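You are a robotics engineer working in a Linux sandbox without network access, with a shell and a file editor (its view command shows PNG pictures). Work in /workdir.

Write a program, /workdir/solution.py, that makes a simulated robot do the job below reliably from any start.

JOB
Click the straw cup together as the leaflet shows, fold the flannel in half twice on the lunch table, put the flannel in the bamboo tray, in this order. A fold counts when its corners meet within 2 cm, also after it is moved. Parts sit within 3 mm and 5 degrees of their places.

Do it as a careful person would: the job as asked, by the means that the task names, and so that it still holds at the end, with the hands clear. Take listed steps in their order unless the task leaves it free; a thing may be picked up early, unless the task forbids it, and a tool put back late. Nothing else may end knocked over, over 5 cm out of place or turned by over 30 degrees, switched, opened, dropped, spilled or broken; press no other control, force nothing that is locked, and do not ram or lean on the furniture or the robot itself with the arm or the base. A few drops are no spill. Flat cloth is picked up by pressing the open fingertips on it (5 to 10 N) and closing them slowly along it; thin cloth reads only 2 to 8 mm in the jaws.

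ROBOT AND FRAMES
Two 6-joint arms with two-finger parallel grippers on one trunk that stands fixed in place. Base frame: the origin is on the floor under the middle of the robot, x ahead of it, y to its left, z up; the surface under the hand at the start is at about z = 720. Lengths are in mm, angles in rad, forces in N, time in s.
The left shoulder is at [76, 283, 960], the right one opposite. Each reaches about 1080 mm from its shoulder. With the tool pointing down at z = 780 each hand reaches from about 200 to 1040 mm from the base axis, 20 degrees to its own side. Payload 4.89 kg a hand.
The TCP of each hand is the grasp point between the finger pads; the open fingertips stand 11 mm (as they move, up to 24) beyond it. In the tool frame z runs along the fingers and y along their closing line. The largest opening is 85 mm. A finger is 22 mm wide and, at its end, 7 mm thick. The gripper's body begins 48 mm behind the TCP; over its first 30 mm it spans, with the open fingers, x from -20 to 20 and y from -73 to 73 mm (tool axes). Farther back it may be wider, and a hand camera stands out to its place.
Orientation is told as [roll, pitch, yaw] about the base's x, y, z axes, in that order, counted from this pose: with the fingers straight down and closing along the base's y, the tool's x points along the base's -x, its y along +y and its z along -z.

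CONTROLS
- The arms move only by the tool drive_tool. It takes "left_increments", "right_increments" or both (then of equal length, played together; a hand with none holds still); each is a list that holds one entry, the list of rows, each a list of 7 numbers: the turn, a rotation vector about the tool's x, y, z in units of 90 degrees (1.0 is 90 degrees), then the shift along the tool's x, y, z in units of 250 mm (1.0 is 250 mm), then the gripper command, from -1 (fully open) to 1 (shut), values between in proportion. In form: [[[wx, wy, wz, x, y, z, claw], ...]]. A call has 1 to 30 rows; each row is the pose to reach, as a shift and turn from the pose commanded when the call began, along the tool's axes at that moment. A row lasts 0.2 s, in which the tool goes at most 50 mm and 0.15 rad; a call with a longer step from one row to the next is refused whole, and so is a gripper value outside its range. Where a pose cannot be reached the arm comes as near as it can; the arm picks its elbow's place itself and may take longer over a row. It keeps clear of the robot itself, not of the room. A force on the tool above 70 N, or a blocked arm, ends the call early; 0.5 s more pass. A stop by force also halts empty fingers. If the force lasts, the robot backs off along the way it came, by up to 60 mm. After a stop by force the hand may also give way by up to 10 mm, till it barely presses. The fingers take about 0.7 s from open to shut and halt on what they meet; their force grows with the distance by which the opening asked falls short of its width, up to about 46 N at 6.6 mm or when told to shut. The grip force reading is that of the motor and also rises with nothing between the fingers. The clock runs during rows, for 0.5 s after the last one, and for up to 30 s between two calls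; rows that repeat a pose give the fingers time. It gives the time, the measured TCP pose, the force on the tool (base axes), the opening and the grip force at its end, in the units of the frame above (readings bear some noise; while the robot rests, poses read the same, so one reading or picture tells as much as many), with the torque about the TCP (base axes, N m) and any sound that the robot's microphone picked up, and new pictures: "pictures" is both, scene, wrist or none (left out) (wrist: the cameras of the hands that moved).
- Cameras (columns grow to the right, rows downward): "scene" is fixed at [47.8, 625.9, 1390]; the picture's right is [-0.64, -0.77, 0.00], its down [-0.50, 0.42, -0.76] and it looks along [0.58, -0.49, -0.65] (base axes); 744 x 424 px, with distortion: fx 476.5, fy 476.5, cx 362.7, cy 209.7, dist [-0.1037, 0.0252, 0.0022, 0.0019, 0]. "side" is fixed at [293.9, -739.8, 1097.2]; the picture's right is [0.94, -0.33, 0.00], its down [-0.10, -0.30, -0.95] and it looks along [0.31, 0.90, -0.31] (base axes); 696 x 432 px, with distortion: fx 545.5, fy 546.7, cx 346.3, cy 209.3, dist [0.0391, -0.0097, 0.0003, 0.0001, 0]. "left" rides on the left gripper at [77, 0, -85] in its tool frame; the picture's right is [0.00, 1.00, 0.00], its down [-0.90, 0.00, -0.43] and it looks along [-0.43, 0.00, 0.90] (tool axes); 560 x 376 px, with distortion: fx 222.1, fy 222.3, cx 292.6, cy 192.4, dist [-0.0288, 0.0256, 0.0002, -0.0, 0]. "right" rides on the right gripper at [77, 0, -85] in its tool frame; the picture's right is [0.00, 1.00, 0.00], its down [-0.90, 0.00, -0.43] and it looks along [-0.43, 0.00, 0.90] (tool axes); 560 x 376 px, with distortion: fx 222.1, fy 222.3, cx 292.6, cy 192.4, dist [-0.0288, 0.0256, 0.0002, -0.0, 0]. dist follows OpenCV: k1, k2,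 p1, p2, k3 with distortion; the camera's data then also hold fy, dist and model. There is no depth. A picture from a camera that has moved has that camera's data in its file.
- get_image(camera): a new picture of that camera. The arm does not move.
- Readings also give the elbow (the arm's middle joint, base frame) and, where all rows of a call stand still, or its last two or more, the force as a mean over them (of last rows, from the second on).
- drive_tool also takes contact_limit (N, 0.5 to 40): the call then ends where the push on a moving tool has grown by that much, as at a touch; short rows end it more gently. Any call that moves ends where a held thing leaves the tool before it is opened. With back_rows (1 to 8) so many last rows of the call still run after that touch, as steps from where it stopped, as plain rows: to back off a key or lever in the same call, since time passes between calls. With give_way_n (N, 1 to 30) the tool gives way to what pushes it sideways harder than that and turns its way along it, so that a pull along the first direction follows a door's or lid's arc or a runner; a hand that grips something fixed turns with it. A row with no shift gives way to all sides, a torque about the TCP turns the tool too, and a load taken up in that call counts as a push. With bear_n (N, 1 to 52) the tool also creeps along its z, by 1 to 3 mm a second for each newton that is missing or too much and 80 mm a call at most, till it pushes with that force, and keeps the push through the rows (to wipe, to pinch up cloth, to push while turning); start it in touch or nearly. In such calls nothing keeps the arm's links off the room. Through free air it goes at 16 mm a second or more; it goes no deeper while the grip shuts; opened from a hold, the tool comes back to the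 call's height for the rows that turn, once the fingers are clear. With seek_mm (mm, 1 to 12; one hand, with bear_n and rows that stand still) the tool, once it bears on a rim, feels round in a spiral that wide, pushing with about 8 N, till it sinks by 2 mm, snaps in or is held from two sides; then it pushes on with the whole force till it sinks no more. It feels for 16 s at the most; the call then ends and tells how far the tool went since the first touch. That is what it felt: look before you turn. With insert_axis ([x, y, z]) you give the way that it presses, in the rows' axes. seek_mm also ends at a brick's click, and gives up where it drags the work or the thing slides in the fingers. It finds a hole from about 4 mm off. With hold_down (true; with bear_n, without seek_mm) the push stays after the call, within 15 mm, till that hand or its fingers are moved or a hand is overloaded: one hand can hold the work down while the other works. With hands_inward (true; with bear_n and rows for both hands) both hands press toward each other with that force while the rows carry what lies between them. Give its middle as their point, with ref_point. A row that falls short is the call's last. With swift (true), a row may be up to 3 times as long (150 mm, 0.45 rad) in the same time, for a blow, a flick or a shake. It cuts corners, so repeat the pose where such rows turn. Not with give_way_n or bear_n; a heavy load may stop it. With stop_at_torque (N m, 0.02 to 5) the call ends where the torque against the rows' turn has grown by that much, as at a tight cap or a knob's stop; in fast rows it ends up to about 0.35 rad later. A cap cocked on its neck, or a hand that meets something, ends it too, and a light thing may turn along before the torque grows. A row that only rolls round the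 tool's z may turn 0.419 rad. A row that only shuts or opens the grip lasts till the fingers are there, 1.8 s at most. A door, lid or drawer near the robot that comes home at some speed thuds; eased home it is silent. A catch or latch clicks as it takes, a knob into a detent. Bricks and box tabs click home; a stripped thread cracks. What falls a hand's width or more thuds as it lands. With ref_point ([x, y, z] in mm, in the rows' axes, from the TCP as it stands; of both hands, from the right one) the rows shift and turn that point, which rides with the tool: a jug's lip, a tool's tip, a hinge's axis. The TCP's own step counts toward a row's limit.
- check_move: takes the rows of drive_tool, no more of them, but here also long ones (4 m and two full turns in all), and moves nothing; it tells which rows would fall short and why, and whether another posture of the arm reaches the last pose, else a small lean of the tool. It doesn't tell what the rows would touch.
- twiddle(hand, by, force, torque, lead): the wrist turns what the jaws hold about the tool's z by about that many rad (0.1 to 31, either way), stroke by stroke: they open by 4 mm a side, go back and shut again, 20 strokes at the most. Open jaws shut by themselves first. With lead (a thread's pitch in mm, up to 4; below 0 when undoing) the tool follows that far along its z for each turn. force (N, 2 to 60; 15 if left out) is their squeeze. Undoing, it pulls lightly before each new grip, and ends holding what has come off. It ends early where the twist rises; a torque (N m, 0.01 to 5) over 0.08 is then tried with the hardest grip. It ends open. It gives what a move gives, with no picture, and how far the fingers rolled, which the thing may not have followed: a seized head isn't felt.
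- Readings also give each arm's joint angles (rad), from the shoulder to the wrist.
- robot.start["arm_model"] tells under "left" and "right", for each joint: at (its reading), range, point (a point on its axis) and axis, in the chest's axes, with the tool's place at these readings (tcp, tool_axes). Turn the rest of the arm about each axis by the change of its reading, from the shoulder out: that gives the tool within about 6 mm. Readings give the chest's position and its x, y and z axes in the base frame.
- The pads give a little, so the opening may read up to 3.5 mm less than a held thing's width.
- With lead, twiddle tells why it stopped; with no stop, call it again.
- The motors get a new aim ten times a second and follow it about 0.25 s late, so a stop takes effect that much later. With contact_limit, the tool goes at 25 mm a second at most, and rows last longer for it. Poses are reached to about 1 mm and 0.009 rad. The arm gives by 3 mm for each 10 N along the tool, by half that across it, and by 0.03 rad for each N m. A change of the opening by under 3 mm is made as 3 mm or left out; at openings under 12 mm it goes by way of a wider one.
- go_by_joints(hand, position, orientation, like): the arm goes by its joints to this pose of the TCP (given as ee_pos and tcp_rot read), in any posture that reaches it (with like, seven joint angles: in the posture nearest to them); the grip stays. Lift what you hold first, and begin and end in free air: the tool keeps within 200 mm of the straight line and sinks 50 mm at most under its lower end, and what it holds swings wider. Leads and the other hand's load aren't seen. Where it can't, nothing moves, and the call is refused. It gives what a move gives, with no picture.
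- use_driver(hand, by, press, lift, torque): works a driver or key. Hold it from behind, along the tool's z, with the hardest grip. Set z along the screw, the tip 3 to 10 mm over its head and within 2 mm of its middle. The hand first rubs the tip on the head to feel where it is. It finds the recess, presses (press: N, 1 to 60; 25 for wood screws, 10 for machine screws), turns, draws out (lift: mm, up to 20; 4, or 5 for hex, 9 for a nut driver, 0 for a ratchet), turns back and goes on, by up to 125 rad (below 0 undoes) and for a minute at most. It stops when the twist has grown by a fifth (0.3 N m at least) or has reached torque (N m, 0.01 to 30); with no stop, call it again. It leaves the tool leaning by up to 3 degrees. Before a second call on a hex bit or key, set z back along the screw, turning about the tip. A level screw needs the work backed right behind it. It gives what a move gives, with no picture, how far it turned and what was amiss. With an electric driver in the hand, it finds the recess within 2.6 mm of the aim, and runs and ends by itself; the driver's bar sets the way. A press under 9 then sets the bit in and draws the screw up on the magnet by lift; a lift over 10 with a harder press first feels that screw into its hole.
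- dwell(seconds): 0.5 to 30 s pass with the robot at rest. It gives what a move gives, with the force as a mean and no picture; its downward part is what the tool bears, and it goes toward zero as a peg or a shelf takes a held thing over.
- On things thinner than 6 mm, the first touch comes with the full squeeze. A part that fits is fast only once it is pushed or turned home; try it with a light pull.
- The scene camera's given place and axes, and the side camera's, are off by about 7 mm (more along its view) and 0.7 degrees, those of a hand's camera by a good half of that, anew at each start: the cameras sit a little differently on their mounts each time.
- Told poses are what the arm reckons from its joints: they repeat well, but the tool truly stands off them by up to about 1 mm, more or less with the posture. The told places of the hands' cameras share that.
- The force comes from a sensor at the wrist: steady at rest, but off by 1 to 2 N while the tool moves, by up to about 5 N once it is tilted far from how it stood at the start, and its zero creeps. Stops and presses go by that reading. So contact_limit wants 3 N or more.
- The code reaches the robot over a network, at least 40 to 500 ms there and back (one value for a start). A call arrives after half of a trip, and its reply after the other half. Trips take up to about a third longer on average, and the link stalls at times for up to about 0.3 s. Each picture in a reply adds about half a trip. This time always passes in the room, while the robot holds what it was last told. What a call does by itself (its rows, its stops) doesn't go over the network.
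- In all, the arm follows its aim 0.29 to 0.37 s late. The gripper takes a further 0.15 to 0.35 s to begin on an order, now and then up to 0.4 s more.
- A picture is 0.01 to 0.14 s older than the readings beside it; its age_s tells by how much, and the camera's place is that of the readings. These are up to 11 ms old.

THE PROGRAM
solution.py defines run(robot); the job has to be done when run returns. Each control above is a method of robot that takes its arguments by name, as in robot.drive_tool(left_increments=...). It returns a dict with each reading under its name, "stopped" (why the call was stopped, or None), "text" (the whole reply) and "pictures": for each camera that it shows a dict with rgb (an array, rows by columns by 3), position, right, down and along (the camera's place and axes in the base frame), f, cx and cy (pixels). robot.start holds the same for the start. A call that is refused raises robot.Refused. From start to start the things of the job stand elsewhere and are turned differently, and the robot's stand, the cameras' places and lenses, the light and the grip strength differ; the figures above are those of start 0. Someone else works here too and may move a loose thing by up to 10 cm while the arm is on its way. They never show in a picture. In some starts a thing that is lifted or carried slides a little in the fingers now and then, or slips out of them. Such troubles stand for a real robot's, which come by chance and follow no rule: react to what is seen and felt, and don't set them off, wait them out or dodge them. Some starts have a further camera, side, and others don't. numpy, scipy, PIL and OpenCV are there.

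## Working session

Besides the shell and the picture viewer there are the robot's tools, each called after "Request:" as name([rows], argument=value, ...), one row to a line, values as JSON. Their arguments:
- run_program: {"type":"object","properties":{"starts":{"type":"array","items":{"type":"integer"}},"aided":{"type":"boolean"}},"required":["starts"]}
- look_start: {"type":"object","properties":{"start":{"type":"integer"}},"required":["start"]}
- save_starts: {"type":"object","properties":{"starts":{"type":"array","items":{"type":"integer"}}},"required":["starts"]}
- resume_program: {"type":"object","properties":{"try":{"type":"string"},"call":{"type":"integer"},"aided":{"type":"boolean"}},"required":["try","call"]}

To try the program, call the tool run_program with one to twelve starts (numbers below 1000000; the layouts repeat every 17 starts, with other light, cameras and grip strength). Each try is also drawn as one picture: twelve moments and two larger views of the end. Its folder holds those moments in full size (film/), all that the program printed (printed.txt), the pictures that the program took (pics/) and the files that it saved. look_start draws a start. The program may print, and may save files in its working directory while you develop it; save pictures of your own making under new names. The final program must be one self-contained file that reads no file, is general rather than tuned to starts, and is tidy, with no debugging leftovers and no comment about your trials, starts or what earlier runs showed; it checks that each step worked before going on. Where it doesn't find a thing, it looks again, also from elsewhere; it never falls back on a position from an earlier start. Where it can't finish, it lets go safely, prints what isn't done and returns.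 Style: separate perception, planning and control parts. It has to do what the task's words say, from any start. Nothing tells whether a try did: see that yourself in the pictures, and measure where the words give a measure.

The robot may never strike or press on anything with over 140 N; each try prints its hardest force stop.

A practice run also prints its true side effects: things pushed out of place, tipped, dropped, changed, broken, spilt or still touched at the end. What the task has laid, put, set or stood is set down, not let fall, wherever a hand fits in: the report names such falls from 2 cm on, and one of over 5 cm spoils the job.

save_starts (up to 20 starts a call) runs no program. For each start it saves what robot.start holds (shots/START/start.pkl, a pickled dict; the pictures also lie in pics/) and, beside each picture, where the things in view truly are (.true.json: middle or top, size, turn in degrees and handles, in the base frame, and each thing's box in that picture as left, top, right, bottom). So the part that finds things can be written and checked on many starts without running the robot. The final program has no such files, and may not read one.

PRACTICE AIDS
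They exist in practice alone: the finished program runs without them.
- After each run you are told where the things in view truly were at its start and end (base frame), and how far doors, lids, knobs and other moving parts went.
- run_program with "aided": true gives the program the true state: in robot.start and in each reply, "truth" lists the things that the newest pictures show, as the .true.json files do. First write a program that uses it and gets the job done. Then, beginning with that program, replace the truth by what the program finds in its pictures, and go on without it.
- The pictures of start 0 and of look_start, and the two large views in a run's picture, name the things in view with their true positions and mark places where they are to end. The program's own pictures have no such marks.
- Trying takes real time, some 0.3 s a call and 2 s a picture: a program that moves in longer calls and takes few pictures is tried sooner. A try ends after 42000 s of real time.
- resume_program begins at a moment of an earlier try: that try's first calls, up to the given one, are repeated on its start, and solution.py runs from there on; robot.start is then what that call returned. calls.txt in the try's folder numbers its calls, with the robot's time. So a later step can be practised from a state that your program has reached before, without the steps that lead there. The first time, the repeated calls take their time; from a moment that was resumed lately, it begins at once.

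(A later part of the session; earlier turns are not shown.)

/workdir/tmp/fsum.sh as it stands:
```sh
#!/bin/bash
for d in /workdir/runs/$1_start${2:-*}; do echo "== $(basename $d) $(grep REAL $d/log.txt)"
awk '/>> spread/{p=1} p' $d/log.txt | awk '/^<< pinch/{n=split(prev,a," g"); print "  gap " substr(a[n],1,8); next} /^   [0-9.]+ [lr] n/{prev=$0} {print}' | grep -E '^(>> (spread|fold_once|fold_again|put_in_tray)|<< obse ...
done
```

```bash
cd /workdir && tmp/fsum.sh 019 21 | head -40; ls runs/019_start21/pics | head -60 | tr '\n' ' '; grep -n -E 'corners_to_lift' runs/019_start*/log.txt | grep '<<' | cut -c1-140
```

```text
== 019_start21 REAL 5620
>> spread
obs 0.358 c [708,108] hd -5.9 sides [226,346,58,222] rag 61 [[647,187],[534,-9],[861,103],[867,161]])
   TRUE [[599,107,3],[682,33,3],[871,126,3],[661,201,5]] open 0.38 top 55.0 max 273
obs 0.388 c [631,-46] hd -44.2 sides [213,251,92,253] rag 52 [[627,78],[464,-57],[701,-140],[790,-116]])
   TRUE [[545,9,3],[557,-91,3],[768,-125,3],[630,75,6]] open 0.41 top 50.0 max 260
feel  (9.78,2.92)
!! pinch: the flannel is not between the fingers
>> spread
obs 0.424 c [641,-51] hd -43.2 sides [211,238,143,291] rag 58 [[628,76],[468,-64],[692,-144],[834,-129]])
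   TRUE [[522,0,3],[558,-91,3],[779,-136,3],[630,76,6]] open 0.44 top 47.0 max 291
feel  (10.08,3.17)
!! pinch: the flannel is not between the fingers
>> spread
obs 0.435 c [654,-56] hd -43.4 sides [216,238,142,285] rag 56 [[643,72],[481,-71],[705,-152],[845,-130]])
   TRUE [[520,-15,4],[572,-97,3],[792,-141,3],[644,72,6]] open 0.45 top 47.0 max 300
feel  (10.18,3.12)
  gap 4.0/9.4 
feel  (4.18,1.71)
  gap 7.2/5.2 
>> spread
obs 0.241 c [592,126] hd -26.6 sides [134,148,149,111] rag 44 [[564,203],[490,92],[637,73],[675,217]])
   TRUE [[538,164,5],[560,72,3],[654,94,3],[655,155,3]] open 0.25 top 69.0 max 135
obs 0.265 c [629,-64] hd -21.5 sides [154,157,148,152] rag 44 [[596,51],[531,-88],[663,-174],[719,-38]])
   TRUE [[569,-22,3],[595,-111,3],[686,-85,3],[726,-27,3]] open 0.27 top 55.0 max 157
obs 0.270 c [624,-61] hd 14.0 sides [122,152,153,161] rag 43 [[531,-24],[564,-141],[716,-127],[685,23]])
   TRUE [[529,-52,3],[626,-123,3],[683,-45,3],[686,29,3]] open 0.29 top 55.0 max 177
feel  (14.48,4.73)
  gap 8.8/32.2
feel  (4.38,-0.49)
  gap 5.2/36.0
obs 0.473 c [715,-74] hd 32.3 sides [235,155,214,217] rag 37 [[582,-36],[698,-240],[816,-139],[772,70]])
   TRUE [[584,-27,4],[725,-162,12],[679,-120,3],[797,79,3]] open 0.49 top 46.0 max 252
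>> spread
obs 0.462 c [714,-75] hd 32.0 sides [238,158,203,210] rag 37 [[580,-32],[696,-239],[817,-138],[770,59]])
   TRUE [[584,-27,4],[725,-162,12],[679,-120,3],[797,79,3]] open 0.49 top 46.0 max 252
feel  (7.78,-0.79)
  gap 12.0/35.
feel  (6.38,3.11)
  gap 8.4/34.6
000_left.json 000_left.png 000_right.json 000_right.png 000_scene.json 000_scene.png 000_side.json 000_side.png 002_right.json 002_right.png 003_right.json 003_right.png 008_right.json 008_right.png 010_right.json 010_right.png 011_right.json 011_right.png 013_right.json 013_right.png 015_right.json 015_right.png 016_right.json 016_right.png 020_right.json 020_right.png 029_right.json 029_right.png 030_right.json 030_right.png 031_right.json 031_right.png 035_left.json 035_left.png 042_left.json 042_left.png 043_left.json 043_left.png 059_left.json 059_left.png 075_left.json 075_left.png 109_left.json 109_left.png 115_left.json 115_left.png 121_left.json 121_left.png 145_right.json 145_right.png 147_left.json 147_left.png 171_right.json 171_right.png 173_left.json 173_left.png 179_left.json 179_left.png 202_right.json 202_right.png runs/019_start19/log.txt:85:<< corners_to_lift  (Tip([621.0, -82.0] 141 f12), Tip([494.0, 124.0] -98 f11))
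runs/019_start21/log.txt:85:<< corners_to_lift  (Tip([763.0, -124.0] 142 f9), Tip([628.0, 73.0] -96 f9))
runs/019_start21/log.txt:111:<< corners_to_lift  (Tip([775.0, -134.0] 140 f9), Tip([629.0, 74.0] -93 f6))
runs/019_start21/log.txt:138:<< corners_to_lift  (Tip([788.0, -138.0] 141 f12), Tip([641.0, 69.0] -90 f12))
runs/019_start21/log.txt:204:<< corners_to_lift  (Tip([553.0, -128.0] 35 f11), Tip([653.0, 22.0] -44 f21))
runs/019_start21/log.txt:255:<< corners_to_lift  (Tip([827.0, -128.0] 175 f20), Tip([791.0, 76.0] -130 f10))
runs/019_start21/log.txt:313:<< corners_to_lift  (Tip([753.0, -90.0] -163 f41), Tip([609.0, 102.0] -43 f27))
runs/019_start21/log.txt:371:<< corners_to_lift  (Tip([761.0, -86.0] -167 f28), Tip([632.0, 103.0] -55 f15))
runs/019_start21/log.txt:440:<< corners_to_lift  (Tip([755.0, -43.0] 172 f19), Tip([630.0, 64.0] -86 f8))
runs/019_start22/log.txt:94:<< corners_to_lift  (Tip([756.0, -40.0] 139 f12), Tip([625.0, 183.0] -94 f12))
runs/019_start22/log.txt:121:<< corners_to_lift  (Tip([762.0, -47.0] 134 f11), Tip([632.0, 181.0] -96 f13))
runs/019_start22/log.txt:187:<< corners_to_lift  (Tip([586.0, -71.0] 77 f43), Tip([678.0, 131.0] -116 f30))
runs/019_start22/log.txt:245:<< corners_to_lift  (Tip([578.0, -111.0] 58 f6), Tip([584.0, 186.0] -58 f10))
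runs/019_start22/log.txt:307:<< corners_to_lift  (Tip([817.0, 27.0] 175 f14), Tip([654.0, 218.0] -91 f19))
runs/019_start22/log.txt:356:<< corners_to_lift  (Tip([812.0, -54.0] 135 f25), Tip([832.0, 146.0] 176 f18))
runs/019_start22/log.txt:418:<< corners_to_lift  (Tip([771.0, -70.0] 130 f12), Tip([791.0, 182.0] -132 f29))
runs/019_start22/log.txt:486:<< corners_to_lift  (Tip([839.0, 21.0] 175 f12), Tip([636.0, 209.0] -100 f13))
runs/019_start25/log.txt:125:<< corners_to_lift  (Tip([759.0, -2.0] 134 f11), Tip([640.0, 217.0] -103 f8))
```

```bash
cd /workdir && cat tmp/mont.py; python3 tmp/mont.py /tmp/m.png 2 800 runs/019_start21/pics/035_left.png runs/019_start21/pics/042_left.png runs/019_start21/pics/043_left.png runs/019_start21/pics/075_left.png; sed -n 85,110p runs/019_start21/log.txt | cut -c1-150
```

```text
import sys, cv2, numpy as np
def mont(files, out, cols, w=None):
    ims=[cv2.imread(f) if isinstance(f,str) else f for f in files]
    ims=[i for i in ims if i is not None]
    W=w or max(i.shape[1] for i in ims)
    ims=[cv2.resize(i,(W,int(i.shape[0]*W/i.shape[1])),interpolation=cv2.INTER_AREA if W<i.shape[1] else cv2.INTER_CUBIC) for i in ims]
    H=max(i.shape[0] for i in ims)
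    rows=(len(ims)+cols-1)//cols
    M=np.zeros((rows*H,cols*W,3),np.uint8)
    for k,i in enumerate(ims):
        M[(k//cols)*H:(k//cols)*H+i.shape[0],(k%cols)*W:(k%cols+1)*W]=i
    cv2.imwrite(out,M)
if __name__=='__main__':
    mont(sys.argv[4:],sys.argv[1],int(sys.argv[2]),int(sys.argv[3]) or None)
<< corners_to_lift  (Tip([763.0, -124.0] 142 f9), Tip([628.0, 73.0] -96 f9))
   124.6 l n10 [646.0, 274.8, 250.0] > [645.8, 275.1, 251.4] y-0 l0 F[0.0, 0.5, 0.2] g85.2/0.0  
>> pinch . 9
   127.7 r n11 [727.3, -100.1, 54.4] > [729.2, -100.8, 54.3] y56 l3 F[0.0, 0.5, 0.1] g60.0/0.1  
>> feel_heights right .
   129.2 r n2 [727.3, -100.1, 38.4] > [729.6, -101.1, 38.3] y55 l3 F[0.2, 0.4, 0.2] g60.0/0.0  
   131.2 r n12 [727.3, -100.1, 3.4] > [728.7, -100.7, 30.2] y55 l3 F[0.0, -0.3, 2.1] g60.0/0.3 3.5 stopped in row 6 (right hand): the force on the too
   132.6 r n2 [730.8, -102.4, 36.4] > [730.6, -102.1, 35.3] y56 l11 F[0.4, 0.1, -0.8] g60.0/0.0  
   134.5 r n12 [730.8, -102.4, 1.4] > [730.8, -102.1, 28.3] y56 l11 F[-0.1, -0.4, 1.6] g60.0/0.1 3.5 stopped in row 5 (right hand): the force on the t
<< feel_heights  (9.78, 2.92)
   138.2 r n11 [734.5, -104.9, 27.4] > [735.0, -105.3, 29.3] y55 l19 F[0.8, 0.4, 2.2] g0.0/15.4  
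   139.6 r n2 [735.0, -105.3, 44.3] > [735.1, -105.6, 42.3] y55 l19 F[0.1, -0.3, -1.1] g0.0/15.0  
!! pinch: the flannel is not between the fingers
!! spread: the flannel is not between the fingers
>> let_go
>> let_go
   141.8 r n3 [735.1, -105.6, 42.3] > [735.1, -105.6, 42.2] y55 l19 F[0.5, -0.2, -0.7] g24.0/0.0  
   144.2 r n7 [735.1, -105.6, 215.0] > [733.9, -105.1, 215.0] y55 l19 F[0.5, -0.1, -1.1] g24.0/0.0  
>> spread
>> observe left [630.5, -46.2, 0.0]
   147.2 r n10 [646.0, -365.2, 250.0] > [645.2, -364.9, 249.4] y0 l0 F[0.1, 0.3, -0.2] g84.8/0.1  
   150.6 l n12 [694.9, -46.2, 325.1] > [693.7, -45.4, 326.3] y0 l8 F[-0.1, 0.5, -0.1] g85.2/0.2 wrist  
<< find_flannel . Patch(whole True area 0.424 c [641.0, -51.0] hd -43.2 sides [211.0, 238.0, 143.0, 291.0] rag 58 corners [[628.0, 76.0], [468.0, -64.
<< observe  Patch(whole True area 0.424 c [641.0, -51.0] hd -43.2 sides [211.0, 238.0, 143.0, 291.0] rag 58 corners [[628.0, 76.0], [468.0, -64.0], [6
   CLOTH seen [[522.0, 0.0, 3.0], [558.0, -91.0, 3.0], [779.0, -136.0, 3.0], [630.0, 76.0, 6.0]] open 0.44 top 47.0 c [622.0, -59.0] max 291
>> corners_to_lift
```

View /tmp/m.png

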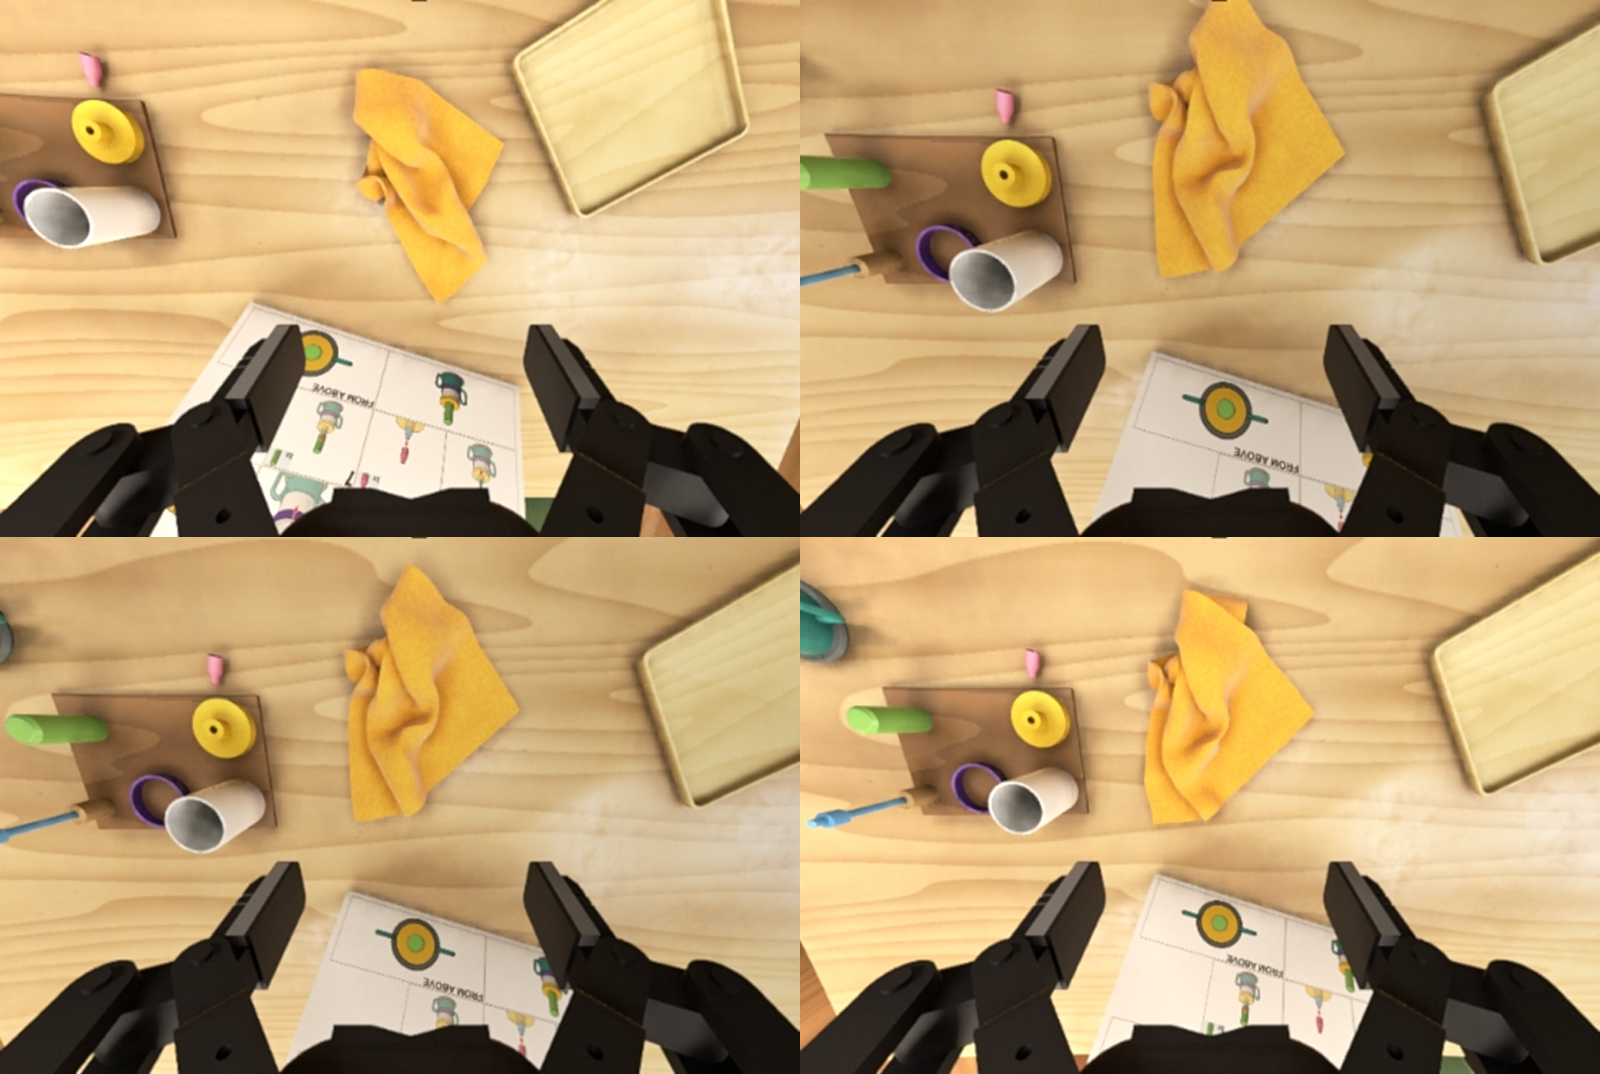

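```bash
cd /workdir && sed -n 138,190p runs/019_start21/log.txt | cut -c1-190; grep -n -i "left the tool" runs/019_start2[12]/calls.txt | cut -c1-220 | head
```

```text
<< corners_to_lift  (Tip([788.0, -138.0] 141 f12), Tip([641.0, 69.0] -90 f12))
   184.7 l n10 [646.0, 274.8, 250.0] > [646.7, 275.0, 249.8] y-0 l0 F[-0.2, 0.1, 0.2] g85.2/0.0  
>> pinch . 9
   187.9 r n11 [752.7, -113.3, 54.4] > [752.4, -112.7, 54.7] y55 l3 F[0.1, -0.2, 0.2] g60.4/0.1  
>> feel_heights right .
   189.3 r n2 [752.7, -113.3, 38.4] > [752.4, -113.3, 38.7] y55 l3 F[-0.3, -0.2, 0.4] g60.4/0.0  
   191.3 r n12 [752.7, -113.3, 3.4] > [752.3, -113.4, 30.6] y55 l3 F[-0.3, -0.6, 2.7] g60.4/0.5 3.5 stopped in row 6 (right hand): the force on the tool changed by as much as  
   192.7 r n2 [756.2, -115.8, 36.6] > [756.6, -114.7, 36.7] y55 l11 F[0.3, -0.6, -1.0] g60.4/0.1  
   194.6 r n12 [756.2, -115.8, 1.6] > [755.7, -115.3, 28.7] y55 l11 F[0.0, -0.6, 1.2] g60.4/0.2 3.5 stopped in row 5 (right hand): the force on the tool changed by as much as  
<< feel_heights  (10.18, 3.12)
   198.5 r n11 [759.9, -118.4, 27.7] > [761.4, -119.2, 29.1] y55 l20 F[0.2, -1.3, 2.9] g4.0/10.3  
   199.8 r n2 [759.9, -118.4, 42.7] > [760.2, -118.4, 41.9] y55 l20 F[0.4, -1.0, -1.5] g4.0/9.4  
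<< pinch  10.18
>> pinch . 9
   202.8 l n10 [643.2, 25.7, 54.4] > [643.2, 26.1, 53.8] y3 l4 F[0.0, 0.7, 0.0] g60.4/0.0  
>> feel_heights left .
   204.2 l n2 [643.2, 25.7, 38.4] > [643.2, 26.7, 37.6] y3 l4 F[-0.1, 0.4, -0.1] g60.4/0.1  
   206.5 l n12 [643.2, 25.7, 3.4] > [643.3, 26.4, 24.6] y3 l3 F[0.2, 0.6, 2.0] g60.4/0.1 3.5 stopped in row 7 (left hand): the force on the tool changed by as much as w 
   207.8 l n2 [643.0, 29.7, 31.2] > [642.6, 29.8, 30.6] y3 l10 F[-0.3, 0.7, 0.3] g60.4/0.1  
   209.6 l n12 [643.0, 29.7, -3.8] > [643.2, 30.2, 26.7] y3 l10 F[0.6, 0.2, 2.0] g60.4/0.0 3.5 stopped in row 4 (left hand): the force on the tool changed by as much as w 
<< feel_heights  (4.18, 1.71)
   214.1 l n12 [643.0, 29.1, 24.4] > [642.6, 28.3, 27.0] y3 l6 F[-1.2, 1.1, 7.4] g7.2/5.4  
   215.4 l n2 [643.0, 29.1, 39.4] > [642.5, 28.7, 38.5] y3 l6 F[-0.1, 0.5, 0.1] g7.2/5.2  
<< pinch  4.18
   219.2 l n14 [601.0, 49.8, 350.0] > [601.3, 50.7, 349.1] y-70 l0 F[0.5, 0.8, -0.8] g6.8/4.4  
   219.2 r n14 [601.0, -140.2, 350.0] > [602.9, -140.9, 349.2] y70 l0 F[0.3, -0.3, -1.3] g3.2/6.4  
   222.2 l n24 [601.0, 119.8, 350.0] > [602.1, 81.9, 349.3] y-70 l0 F[-0.5, 0.3, -0.2] g6.8/4.4 3 stopped in row 11 (right hand): the held thing left the tool; the commanded 
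   222.2 r n24 [601.0, -210.2, 350.0] > [602.3, -172.3, 350.7] y70 l0 F[0.0, -0.5, -0.8] g0.0/29.3 3 stopped in row 11 (right hand): the held thing left the tool; the commanded 
   225.9 l n14 [601.0, 119.8, 350.0] > [600.9, 119.4, 349.7] y-70 l0 F[0.0, 0.0, -0.4] g6.8/4.3 3  
   225.9 r n14 [601.0, -210.2, 350.0] > [600.8, -210.0, 349.5] y70 l0 F[-0.1, -0.5, -0.5] g0.0/28.7 3  
!! spread: the flannel is not between the fingers
>> let_go
   232.9 l n30 [600.9, 119.4, 230.6] > [601.4, 118.9, 231.0] y-70 l0 F[-0.4, 1.4, -0.4] g6.8/4.7 5  
   239.8 l n30 [600.9, 119.4, 111.4] > [602.0, 118.6, 111.6] y-70 l0 F[-0.5, 0.5, 0.3] g6.8/3.8 5  
   244.4 l n21 [600.9, 119.4, 28.0] > [602.5, 118.5, 52.1] y-70 l0 F[0.0, 1.4, 3.6] g6.8/4.7 5 stopped in row 18 (left hand): the force on the tool changed by as much as  
   246.5 l n3 [602.5, 118.5, 52.1] > [601.8, 118.4, 50.6] y-70 l0 F[0.1, 0.3, 2.1] g30.8/0.0  
   248.9 l n7 [602.5, 118.5, 215.0] > [601.8, 119.3, 213.1] y-70 l0 F[-0.4, 0.8, -0.2] g30.8/0.0  
>> let_go
   250.8 r n3 [600.8, -210.0, 349.5] > [600.8, -210.0, 349.6] y70 l0 F[-0.2, -0.2, -0.5] g24.0/0.0  
   252.0 r n1 [600.8, -210.0, 349.5] > [600.8, -210.0, 349.6] y70 l0 F[-0.3, -0.1, -0.3] g24.0/0.1  
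>> spread
>> observe left [653.9, -56.5, 0.0]
   255.4 r n12 [646.0, -365.2, 250.0] > [645.6, -365.4, 250.3] y0 l0 F[-0.5, -0.6, -0.4] g85.2/0.1  
   259.2 l n14 [711.4, -50.9, 326.5] > [710.9, -50.6, 327.1] y-0 l7 F[-0.6, 0.9, -0.2] g85.2/0.1 wrist  
<< find_flannel . Patch(whole True area 0.241 c [592.0, 126.0] hd -26.6 sides [134.0, 148.0, 149.0, 111.0] rag 44 corners [[564.0, 203.0], [490.0, 92.0], [637.0, 73.0], [675.0, 217.0]])
<< observe  Patch(whole True area 0.241 c [592.0, 126.0] hd -26.6 sides [134.0, 148.0, 149.0, 111.0] rag 44 corners [[564.0, 203.0], [490.0, 92.0], [637.0, 73.0], [675.0, 217.0]])
   CLOTH seen [[538.0, 164.0, 5.0], [560.0, 72.0, 3.0], [654.0, 94.0, 3.0], [655.0, 155.0, 3.0]] open 0.25 top 69.0 c [596.0, 118.0] max 135
>> corners_to_lift
   263.6 l n15 [592.2, 125.9, 75.0] > [592.2, 125.7, 75.7] y70 l0 F[-0.9, 0.5, 0.2] g85.2/0.0  
   267.5 l n17 [592.2, 125.9, 8.0] > [593.0, 125.5, 26.1] y70 l0 F[0.2, 0.4, 3.1] g85.2/0.1 4 stopped in row 15 (left hand): the force on the tool changed by as much as  
   270.9 l n12 [626.0, -60.2, 28.6] > [624.7, -60.9, 27.4] y74 l1 F[0.1, 1.0, 0.5] g85.2/0.0  
   272.2 l n2 [626.0, -60.2, 78.6] > [625.2, -61.0, 76.8] y74 l0 F[-0.3, 0.1, -0.2] g85.2/0.1  
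>> observe left [651.0, -60.2, 0.0]
```

```bash
cd /workdir && for b in 018 019; do for d in runs/${b}_start*; do echo -n "$(basename $d): "; awk '/>> spread/{p=1} p' $d/log.txt | awk '/^<< pinch|^!! pinch/{n=split(prev,a," g"); split(a[n],b," "); printf "%s  ", b[1]; next} /^   [0-9.]+ [lr] n/{prev=$0}' ; echo; done; done; grep -h -A3 -E "^<< feel" runs/019_start22/log.txt | grep -E "feel| n1[0-9] " | cut -c1-130 | head -30
```

```text
018_start17: 
018_start18: 
018_start19: 0.0/24.9  0.0/25.9  0.0/26.0  0.0/26.3  0.0/25.2  
018_start20: 0.0/32.5  0.0/32.1  0.0/31.9  0.0/30.2  0.0/29.1  
018_start21: 
018_start22: 0.0/29.9  0.0/26.8  0.0/26.2  0.0/29.7  0.0/27.9  
018_start23: 0.0/34.1  
018_start24: 
018_start25: 
018_start27: 
018_start28: 0.0/28.3  
018_start29: 0.0/0.1  0.0/29.3  0.0/27.8  0.0/29.8  0.0/30.1  
019_start19: 3.2/32.1  6.5/6.6  6.8/17.8  6.8/26.3  14.4/29.9  
019_start21: 0.0/15.0  0.0/0.0  4.0/9.4  7.2/5.2  8.8/32.2  5.2/36.0  12.0/35.2  8.4/34.6  8.4/31.8  10.0/32.4  8.0/34.2  10.8/34.3  12.0/35.6  4.0/35.5  
019_start22: 0.0/29.7  1.5/31.3  6.8/5.3  10.0/31.6  9.2/31.3  4.0/36.8  5.2/24.7  3.2/36.9  7.2/26.6  6.0/28.1  13.2/33.1  6.0/5.7  7.2/22.6  5.2/24.3  5.2/26.0  
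019_start25: 3.5/40.7  4.8/41.1  6.1/10.9  7.2/25.1  10.4/36.2  
<< feel_heights  (9.08, 3.67)
   136.1 r n11 [727.8, -17.5, 27.7] > [728.1, -18.0, 29.3] y51 l14 F[0.3, -0.1, 5.4] g0.0/29.9  
<< feel_heights  (10.68, 3.68)
   162.7 r n11 [736.4, -24.3, 28.2] > [736.5, -24.3, 30.1] y48 l19 F[2.1, -1.5, 4.3] g1.5/32.0  
<< feel_heights  (3.98, 0.11)
   175.3 l n11 [630.4, 142.7, 23.5] > [631.5, 141.3, 26.2] y-2 l10 F[3.2, -5.9, 4.9] g6.8/5.6  
<< feel_heights  (18.08, 1.24)
   261.8 r n11 [593.3, -41.5, 32.7] > [593.7, -41.3, 34.1] y-14 l31 F[1.2, -0.5, 5.3] g11.2/36.6  
<< feel_heights  (15.38, 0.00)
   274.9 l n11 [662.3, 104.1, 30.0] > [662.3, 103.4, 31.7] y-31 l30 F[-0.6, -3.9, 4.0] g10.5/34.8  
<< feel_heights  (4.58, 2.81)
   332.1 r n12 [596.4, -75.1, 25.1] > [597.7, -75.1, 27.7] y-27 l4 F[1.4, 0.5, 5.6] g4.0/37.7  
<< feel_heights  (3.98, -0.49)
   344.9 l n11 [601.1, 152.5, 23.2] > [600.7, 149.8, 26.2] y27 l12 F[1.3, -9.1, 2.8] g5.2/24.7  
<< feel_heights  (4.78, 5.71)
   407.6 r n12 [773.2, 32.4, 26.1] > [774.0, 32.6, 29.3] y83 l5 F[0.4, 0.8, 7.2] g3.5/36.8  
<< feel_heights  (13.48, 0.21)
   420.4 l n11 [653.0, 187.5, 28.1] > [653.8, 187.5, 29.9] y-2 l30 F[1.5, -4.1, 5.3] g8.5/31.3  
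<< feel_heights  (4.68, 4.91)
   464.5 r n12 [781.2, -24.0, 25.8] > [781.7, -23.5, 28.5] y45 l3 F[0.4, 0.8, 5.6] g6.5/28.5  
<< feel_heights  (9.78, 7.32)
   478.3 l n12 [793.1, 137.3, 30.0] > [794.1, 136.7, 34.4] y-78 l5 F[-0.9, -0.7, 11.7] g14.8/34.3  
<< feel_heights  (4.08, 3.81)
   538.3 r n12 [741.3, -39.6, 25.1] > [741.7, -39.6, 28.0] y44 l1 F[0.3, 0.3, 7.3] g6.0/6.7  
<< feel_heights  (7.48, 3.21)
   551.2 l n11 [764.1, 155.7, 26.8] > [763.9, 154.8, 29.4] y-46 l11 F[0.4, -4.0, 5.5] g7.5/23.7  
<< feel_heights  (4.18, 3.41)
   617.6 r n12 [797.4, 26.1, 25.0] > [797.6, 26.5, 27.8] y83 l0 F[0.4, 0.4, 5.4] g5.2/25.0  
<< feel_heights  (5.88, -0.09)
   630.1 l n11 [632.8, 173.4, 24.1] > [633.0, 172.3, 27.1] y-5 l16 F[0.3, -1.3, 7.0] g5.2/26.7  
```

```bash
cd /workdir && cat src/h_cup.py
```

```text
# ---------------------------------------------------------------------------
# The job: the cup
# ---------------------------------------------------------------------------

class Lookout:
    """The right hand's camera keeps the scene up to date."""

    POSTS = ((600, -210, 0, 0), (600, -210, 0, 25), (520, -480, 0, 15), (650, -50, 30, 10), (600, -350, -70, 10))

    def __init__(self, rig, scene):
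        self.rig, self.arm, self.scene = rig, rig.right, scene
        self.ruled_out = {}     # by kind: a place where it has just been missed

    def overviews(self):
        """Ever more pictures from high up."""
        views = []
        for x, y, yaw, lean in self.POSTS:
            way = Way(np.array([x, y, 335.0]), leaned(pointing_down(yaw), towards(yaw), lean))
            views.append(self.arm.look(*self.arm.over_to(way)))
            yield views

    def views_around(self, middle, height):
        arm = self.arm
        ways = [camera_above(middle - .18 * height * towards(yaw), height, yaw)
                for yaw in heading(middle - arm.base) + np.array([-90, 0, 90])]
        return [arm.look(*arm.over_to(way, height - 85)) for way in ways]

    def search(self, kind, views):
        scene = self.scene
        if kind is HOLDER and scene.in_cup:
            face = search_seated(scene.cup_face, views, scene.may_hold_a_part)
            return face and Body(HOLDER, at(face.foot, 0), Z)
        missed = self.ruled_out.get(kind)
        return search(kind, views, lambda place: scene.may_hold_a_part(place)
                      and (missed is None or distance(place, missed) > 20), scene.bodies.get(kind))

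    def search_widely(self, kind):
        for views in self.overviews():
            body = self.search(kind, views[-1:])
            if body:
                return body
        raise Trouble(f'the {kind.name} is nowhere to be seen')

    def survey(self):
        """Find the table's edge, the parts and the board; then gauge the table's height and the camera."""
        scene = self.scene
        for views in self.overviews():
            if len(views) > 1:
                scene.edge = scene.edge or find_table_edge(views[-1])
            if scene.edge and len(views) > 1:
                found = {kind: scene.bodies.get(kind) or self.search(kind, views[-2:]) for kind in (HOLDER,) + PARTS}
                scene.bodies = {kind: body for kind, body in found.items() if body}
                if len(scene.bodies) > 3:
                    middle = np.median([body.foot for body in scene.bodies.values()], 0)
                    scene.board = find_rectangle(views, BOARD_SIDES, at(middle, BOARD_THICKNESS), 130)
                if scene.board and len(scene.bodies) == len(found):
                    break
        if not scene.board or HOLDER not in scene.bodies:
            raise Trouble('the holder or the board with the parts is nowhere to be seen')
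        self.gauge_table()
        self.gauge_camera()
        scene.edge = find_table_edge(views[1]) or scene.edge

    def gauge_table(self):
        arm, spot = self.arm, assembly_spot(self.scene)
        arm.go(*arm.over_to(Way(at(spot, 50), pointing_down(0), 14)))
        if not arm.touch(at(spot, 0), 4):
            raise Trouble('the table is not where it was seen')
        level = arm.tcp[2] - finger_reach(arm.gap)
        if abs(level) > 2.5:
            self.rig.set_table_level(level)

    def gauge_camera(self):
        """Views from three sides tell how the camera sits on the hand, and just where the parts are."""
        scene = self.scene
        views = self.views_around(np.mean([body.foot for body in scene.bodies.values()], 0), 275)
        self.note_board(views)
        for _ in range(2):
            seen = [self.search(kind, views) for kind in (HOLDER,) + PARTS]
            guesses = [settled(body, scene.sure_level(body)) for body in seen if body]
            if len(guesses) < 3:
                guesses = [settled(body, scene.sure_level(body)) for body in scene.bodies.values()]
            scene.bodies.update({body.kind: body for body in fit(guesses, views, calibrate=True)})
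        scene.handles = handle_heading(scene.bodies[HOLDER], views)
        self.note_board(views)

    def note_board(self, views):
        scene = self.scene
        scene.move_board(find_rectangle(views, BOARD_SIDES, scene.board.centre, 110) or scene.board)
        straw = scene.bodies.get(STRAW)
        if straw and straw.tilt < 20 and STRAW not in scene.in_cup:
            scene.stand = at(straw.point(STAND_TOP - BOARD_THICKNESS), 0)

    def take_stock(self):
        """After things have moved: find the cup, the loose parts and the board anew."""
        scene = self.scene
        views = self.views_around((2 * scene.board.centre + scene.cup) / 3, 330)
        scene.bodies[HOLDER] = self.search(HOLDER, views) or self.search_widely(HOLDER)
        for kind in PARTS[len(scene.in_cup):]:
            body = self.search(kind, views)
            if body:
                scene.bodies[kind] = body
        scene.handles = handle_heading(scene.bodies[HOLDER], views)
        if scene.in_cup:
            scene.place_cup(scene.cup)
        self.note_board(views)

    def close_views(self, body):
        """From either side of the part, and from where the hand comes down on it."""
        arm, scene = self.arm, self.scene
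        grasp, obstacles = plan_grasp(scene, body, arm.base, arm.yaw), scene.obstacles()
        axes = pointing_down(attitude(grasp.axes, heading(body.foot - arm.base))[1])
        places = [body.middle + axes @ offset for offset in ([-45, 42, 0], [-45, -42, 0], [0, 0, 0])]
        level = max([90] + [passing_height(obstacles, a, b, 30) for a, b in zip(places, places[1:])])
        crossing = max(level, passing_height(obstacles, arm.aim.place, places[0], 45))
        return [arm.look(*arm.over_to(Way(at(place, level), axes, max(body.kind.opening, 60)), height))
                for place, height in zip(places, (crossing, level, level))]

    def look_closely(self, kind):
        """Find a loose part from just above it; where it has gone, follow it."""
        scene = self.scene
        self.ruled_out = {}
        for _ in range(4):
            if kind not in scene.bodies:
                scene.bodies[kind] = self.search_widely(kind)
            body = scene.bodies[kind]
            views = self.close_views(body)
            found = search(kind, views, lambda place: distance(place, body.middle) < 40, body)
            if found and distance(found.middle, body.middle) < 20:
                scene.bodies[kind], = fit([settled(found)], views, (2, 1.2))
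                if kind is HOLDER:
                    scene.handles = handle_heading(found, views)
                self.ruled_out = {}
                return scene.bodies[kind]
            if not found and kind is not HOLDER:
                self.ruled_out = {kind: scene.bodies.pop(kind).middle}
            self.take_stock()
        raise Trouble(f'the {kind.name} cannot be found from near by')

    def is_still_there(self, body):
        view = self.arm.look()
        seen, = fit([Guess(body, (3, 3, 0), (1, 1, 1))], [view], (4, 2, 1.2))
        return distance(seen.middle, body.middle) < 3 and agreement(seen, [view]) > .3

    def sight_cup(self, kind, axes_for_cup, below):
        """Find a part of the cup with the camera right above it; gives the picture.

        The hand or its load reaches so far below the TCP.
        """
        arm, scene = self.arm, self.scene
        lowest = kind.grip_at - 2 if kind is STRAW else kind.hidden
        for _ in range(3):
            axes = axes_for_cup()
            obstacles = scene.obstacles()
            place = scene.cup - axes @ CAMERA_PLACE
            level = max(scene.cup_top + 18 + below, passing_height(obstacles, place, scene.cup, below + 6))
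            crossing = max(level, passing_height(obstacles, arm.aim.place, place, below + 6))
            view = arm.look(*arm.over_to(Way(at(place, level), axes), crossing), step=30)
            body, = fit([Guess(scene.bodies[kind], (8, 8, 0), lowest=lowest)], [view], (4, 2, 1.2))
            if agreement(body, [view], lowest) > .3 and distance(body.foot, scene.cup) < 5:
                scene.place_cup(body.foot)
                return view
            scene.place_cup((self.search(HOLDER, [view]) or self.search_widely(HOLDER)).foot)
            scene.handles = handle_heading(scene.bodies[HOLDER], [view])
        raise Trouble(f'the {kind.name} is not to be seen in the cup')

    def check_cup(self, kind):
        self.arm.go(Way(opening=WIDE_OPEN))
        self.sight_cup(kind, lambda: pointing_down(self.arm.yaw), 24)


class CupJob:
    """The right hand moves the holder off the flannel's strip of table and builds the cup in it."""

    MATE = {LINER: HOLDER, BAND: LINER, LID: LINER, STRAW: LID, MOUTHPIECE: STRAW, COVER: LID}

    def __init__(self, rig, scene, lookout):
        self.rig, self.arm, self.scene, self.lookout = rig, rig.right, scene, lookout

    def reach_for(self, kind):
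        """Bring the open fingers round a loose part; gives the part and the grasp."""
        arm, scene = self.arm, self.scene
        for _ in range(3):
            body = self.lookout.look_closely(kind)
            grasp = plan_grasp(scene, body, arm.base, arm.yaw)
            level = max(arm.aim.place[2], grasp.place[2] + 30) + (50 if body.tilt > 5 else 0)
            above = grasp.place + grasp.axes[:, 2] * (level - grasp.place[2]) / grasp.axes[2, 2]
            arm.go(*arm.over_to(grasp._replace(place=above), level), step=30)
            if not arm.touch(grasp.place, 6, step=5) and self.lookout.is_still_there(body):
                return body, grasp
            arm.go(Way(above), step=25)
            self.lookout.take_stock()
        raise Trouble(f'the {kind.name} does not stay where it is seen')

    def holds(self, kind):
        return abs(self.arm.gap - kind.grip_width) < 3

    def move_holder(self):
        """Carry the empty holder by a handle to the assembly spot."""
        arm, scene = self.arm, self.scene
        for _ in range(3):
            holder, _ = self.reach_for(HOLDER)
            arm.go(Way(opening=0), hold=1, lenient=True)
            self.check_hold(HOLDER)
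            spot, obstacles = assembly_spot(scene), scene.obstacles(HOLDER)
            corner = np.array([spot[0], holder.foot[1], 0])
            level = max(passing_height(obstacles, a, b, 0) for a, b in ((holder.foot, corner), (corner, spot)))
            yaws = np.linspace(arm.yaw, nearest_yaw(X, arm.yaw), 5)
            arm.go(by_the_handle(at(holder.foot, level), yaws[0]), *(by_the_handle(at(corner, level), y) for y in yaws),
                   by_the_handle(at(spot, level), yaws[-1]), by_the_handle(at(spot, 12), yaws[-1]), step=30)
            self.check_hold(HOLDER)
            arm.touch(by_the_handle(at(spot, -2), yaws[-1]).place, 4, step=3)
            arm.go(Way(opening=HOLDER.opening), lenient=True)
            scene.bodies[HOLDER], scene.handles = Body(HOLDER, spot, Z), 90.0
            if distance(self.lookout.look_closely(HOLDER).foot, spot) < 60:
                return
        raise Trouble('the holder cannot be carried aside')

    def lay_aside(self, body, held):
        """Carry a held, lying part to where the holder first stood, and lay it with its top end toward the robot."""
        arm, scene = self.arm, self.scene
        spot, below = scene.free_spot, arm.aim.place[2] - scene.level(body.middle)[0]
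        level = passing_height(scene.obstacles(body.kind), body.middle, spot, below + 6, radius=90)
        spin = np.clip(wrap(arm.yaw + 180 - heading(body.axis)), -130, 130) - arm.yaw
        arm.go(arm.risen(level), Way(at(spot, level), turn(Z, spin) @ arm.aim.axes),
               Way(at(spot, below + 14)), step=30)
        arm.touch(at(spot, below - 3), 4, step=3)
        scene.bodies[body.kind] = held.carried(arm.tcp, arm.tool_axes)
        arm.go(Way(opening=min(arm.gap + 20, WIDE_OPEN)), hold=2, lenient=True)

    def pick_up(self, kind):
        """Gives the part in the tool frame, and the grasp."""
        arm = self.arm
        for _ in range(3):
            body, grasp = self.reach_for(kind)
            arm.go(Way(opening=0), hold=1, lenient=True)
            held = body.seen_from(arm.tcp, arm.tool_axes)
            if arm.laden and body.lying and angle_between(grasp.axes[:, 2], -Z) < 1:
                self.lay_aside(body, held)
            elif self.holds(kind):
                axis = unit(held.axis * [1, 0, 1])
                return Body(kind, held.point(kind.grip_at) * [1, 0, 1] - axis * kind.grip_at, axis), grasp
            else:
                break
        raise Trouble(f'the {kind.name} is not between the fingers')

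    def bring_over_cup(self, held):
        """Carry the part to the cup and look at both; gives the part in the tool frame anew."""
        arm, scene, kind = self.arm, self.scene, held.kind
        if angle_between(held.axis, -Z) < 30:
            view = self.lookout.sight_cup(self.MATE[kind], lambda: fitting_attitudes(scene, held, arm.base)[0],
                                          held.foot[2])
        else:
            level = scene.cup_top + 50 + kind.grip_at
            arm.go(arm.risen(level), step=25)
            for axes in fitting_attitudes(scene, held, arm.base):
                ways = [Way(at(scene.cup, z) - axes @ held.foot, axes) for z in (level - kind.grip_at, kind.seat - 8)]
                if arm.can_reach(*ways):
                    break
            else:
                raise Trouble(f'the arm cannot hold the {kind.name} upright over the cup')
            view = arm.look(ways[0], step=30)
        self.check_hold(kind)
        return fit_in_hand(held, view)

    def check_hold(self, kind):
        if not self.holds(kind):
            raise Trouble(f'the {kind.name} has slipped out of the fingers')

    def upright_over_cup(self, held, z):
        """The pose that holds a part upright with its foot at this height over the cup's middle."""
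        axis = self.arm.aim.axes @ held.axis
        axes = turn(np.cross(axis, Z), angle_between(axis, Z)) @ self.arm.aim.axes
        return Way(at(self.scene.cup, z) - axes @ held.foot, axes)

    def aim_straw(self, held):
        """Just above the lid, one picture shows both the straw's tip and the hole."""
        view = self.arm.look(self.upright_over_cup(held, STRAW.entry + 9), step=15)
        lid, = fit([Guess(self.scene.bodies[LID], (2, 2, 0))], [view], (2, 1.2))
        self.scene.place_cup(lid.foot)
        return fit_in_hand(held, view)

    def lower_into_cup(self, held):
        """Tells whether the part went past the rim that it enters."""
        arm, kind = self.arm, held.kind

        def entered():
            return (arm.tcp + arm.tool_axes @ held.foot)[2] < kind.entry - min(.35 * (kind.entry - kind.seat), 7)

        def sink():
            return arm.touch(at(arm.aim.place, self.upright_over_cup(held, kind.seat - 12).place[2]), 9, step=4)

        hover = self.upright_over_cup(held, self.scene.cup_top + 16)
        arm.go(hover._replace(place=at(hover.place, arm.aim.place[2])), hover, step=25)
        if kind is STRAW:
            held = self.aim_straw(held)
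        start = self.upright_over_cup(held, kind.entry + 4)
        if not arm.go(start, step=5, contact_limit=5):
            arm.centre(held.foot, self.scene.cup)
            if kind is STRAW:
                arm.tap_for_hole(start.place[2] - 4)
            elif not sink():
                raise Trouble(f'the {kind.name} met nothing where the cup should be')
        if not entered() and kind is not STRAW:
            arm.feel_for_hole()
        if entered() and arm.force[2] < 4:
            sink()
        self.check_hold(kind)
        return entered()

    def press_from_above(self, kind, done):
        """Push a part that sits loosely in the cup home with the fingertips on its top."""
        arm, scene = self.arm, self.scene
        rim = max(r for r, h in kind.section if h == kind.height)
        gap = 2 * rim - 9 if rim > 20 else 0
        top = kind.seat + kind.height + finger_reach(gap)
        arm.go(*arm.over_to(Way(at(scene.cup, top + 22), pointing_down(nearest_yaw(towards(scene.handles + 90), 0)), gap),
                            top + 60), hold=1)
        resting = arm.force[2]
        if not arm.touch(at(scene.cup, top - 6), 6):
            raise Trouble(f'the {kind.name} is not on the cup')
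        arm.press(CLICK_FORCE if kind.clicks else SEATING_FORCE, resting, done)
        standing_out = arm.tcp[2] - top
        arm.shift(40 * Z)
        if standing_out > 3 and not done():
            raise Trouble(f'the {kind.name} does not go home')

    def insert(self, kind, clicked):
        """Fetch a part and push it into the cup; tells whether that has brought it home."""
        arm, scene = self.arm, self.scene
        if kind not in scene.bodies or scene.bodies[kind].lying:
            self.lookout.check_cup(self.MATE[kind])
        held, grasp = self.pick_up(kind)
        del scene.bodies[kind]
        try:
            for remaining in (2, 1, 0):
                held = self.bring_over_cup(held)
                resting = arm.force[2]
                if self.lower_into_cup(held):
                    break
                arm.shift(25 * Z, step=15)
                if not remaining:
                    raise Trouble(f'the {kind.name} catches on the rim')
        except Trouble:
            if self.holds(kind):
                self.put_back(kind, grasp)
            raise
        upright = angle_between(held.axis, -Z) < 30
        arm.press(SIDEWAYS_FORCE if not upright else CLICK_FORCE if kind.clicks else SEATING_FORCE, resting, clicked)
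        scene.in_cup.append(kind)
        scene.place_cup(scene.cup)
        arm.go(Way(opening=kind.opening), hold=1, lenient=True)
        away = -arm.aim.axes[:, 2] * (kind.height - kind.grip_at + 15 if upright else kind.radius + 25)
        arm.go(Way(arm.aim.place + away), Way(arm.aim.place + away + (0 if upright else 80) * Z), step=20)
        return clicked() or upright and not kind.clicks

    def put_back(self, kind, grasp):
        """After a mishap: take a part that is still held back to above its old place."""
        lift = STAND_TOP + 5 if kind is STRAW else 15
        self.arm.go(*self.arm.over_to(Way(grasp.place + lift * Z, grasp.axes), self.scene.cup_top + kind.grip_at + 50),
                    step=30, lenient=True)

    def add(self, kind):
        clicks = self.rig.clicks

        def clicked():
            return self.rig.clicks > clicks

        if kind in self.scene.in_cup or not self.insert(kind, clicked):
            self.press_from_above(kind, clicked)

    def clear_the_strip(self):
        persist(self.rig, self.move_holder, 5, self.lookout.take_stock)

    def assemble(self):
        for kind in PARTS:
            persist(self.rig, partial(self.add, kind), 6, self.lookout.take_stock)
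        self.lookout.check_cup(COVER)
```

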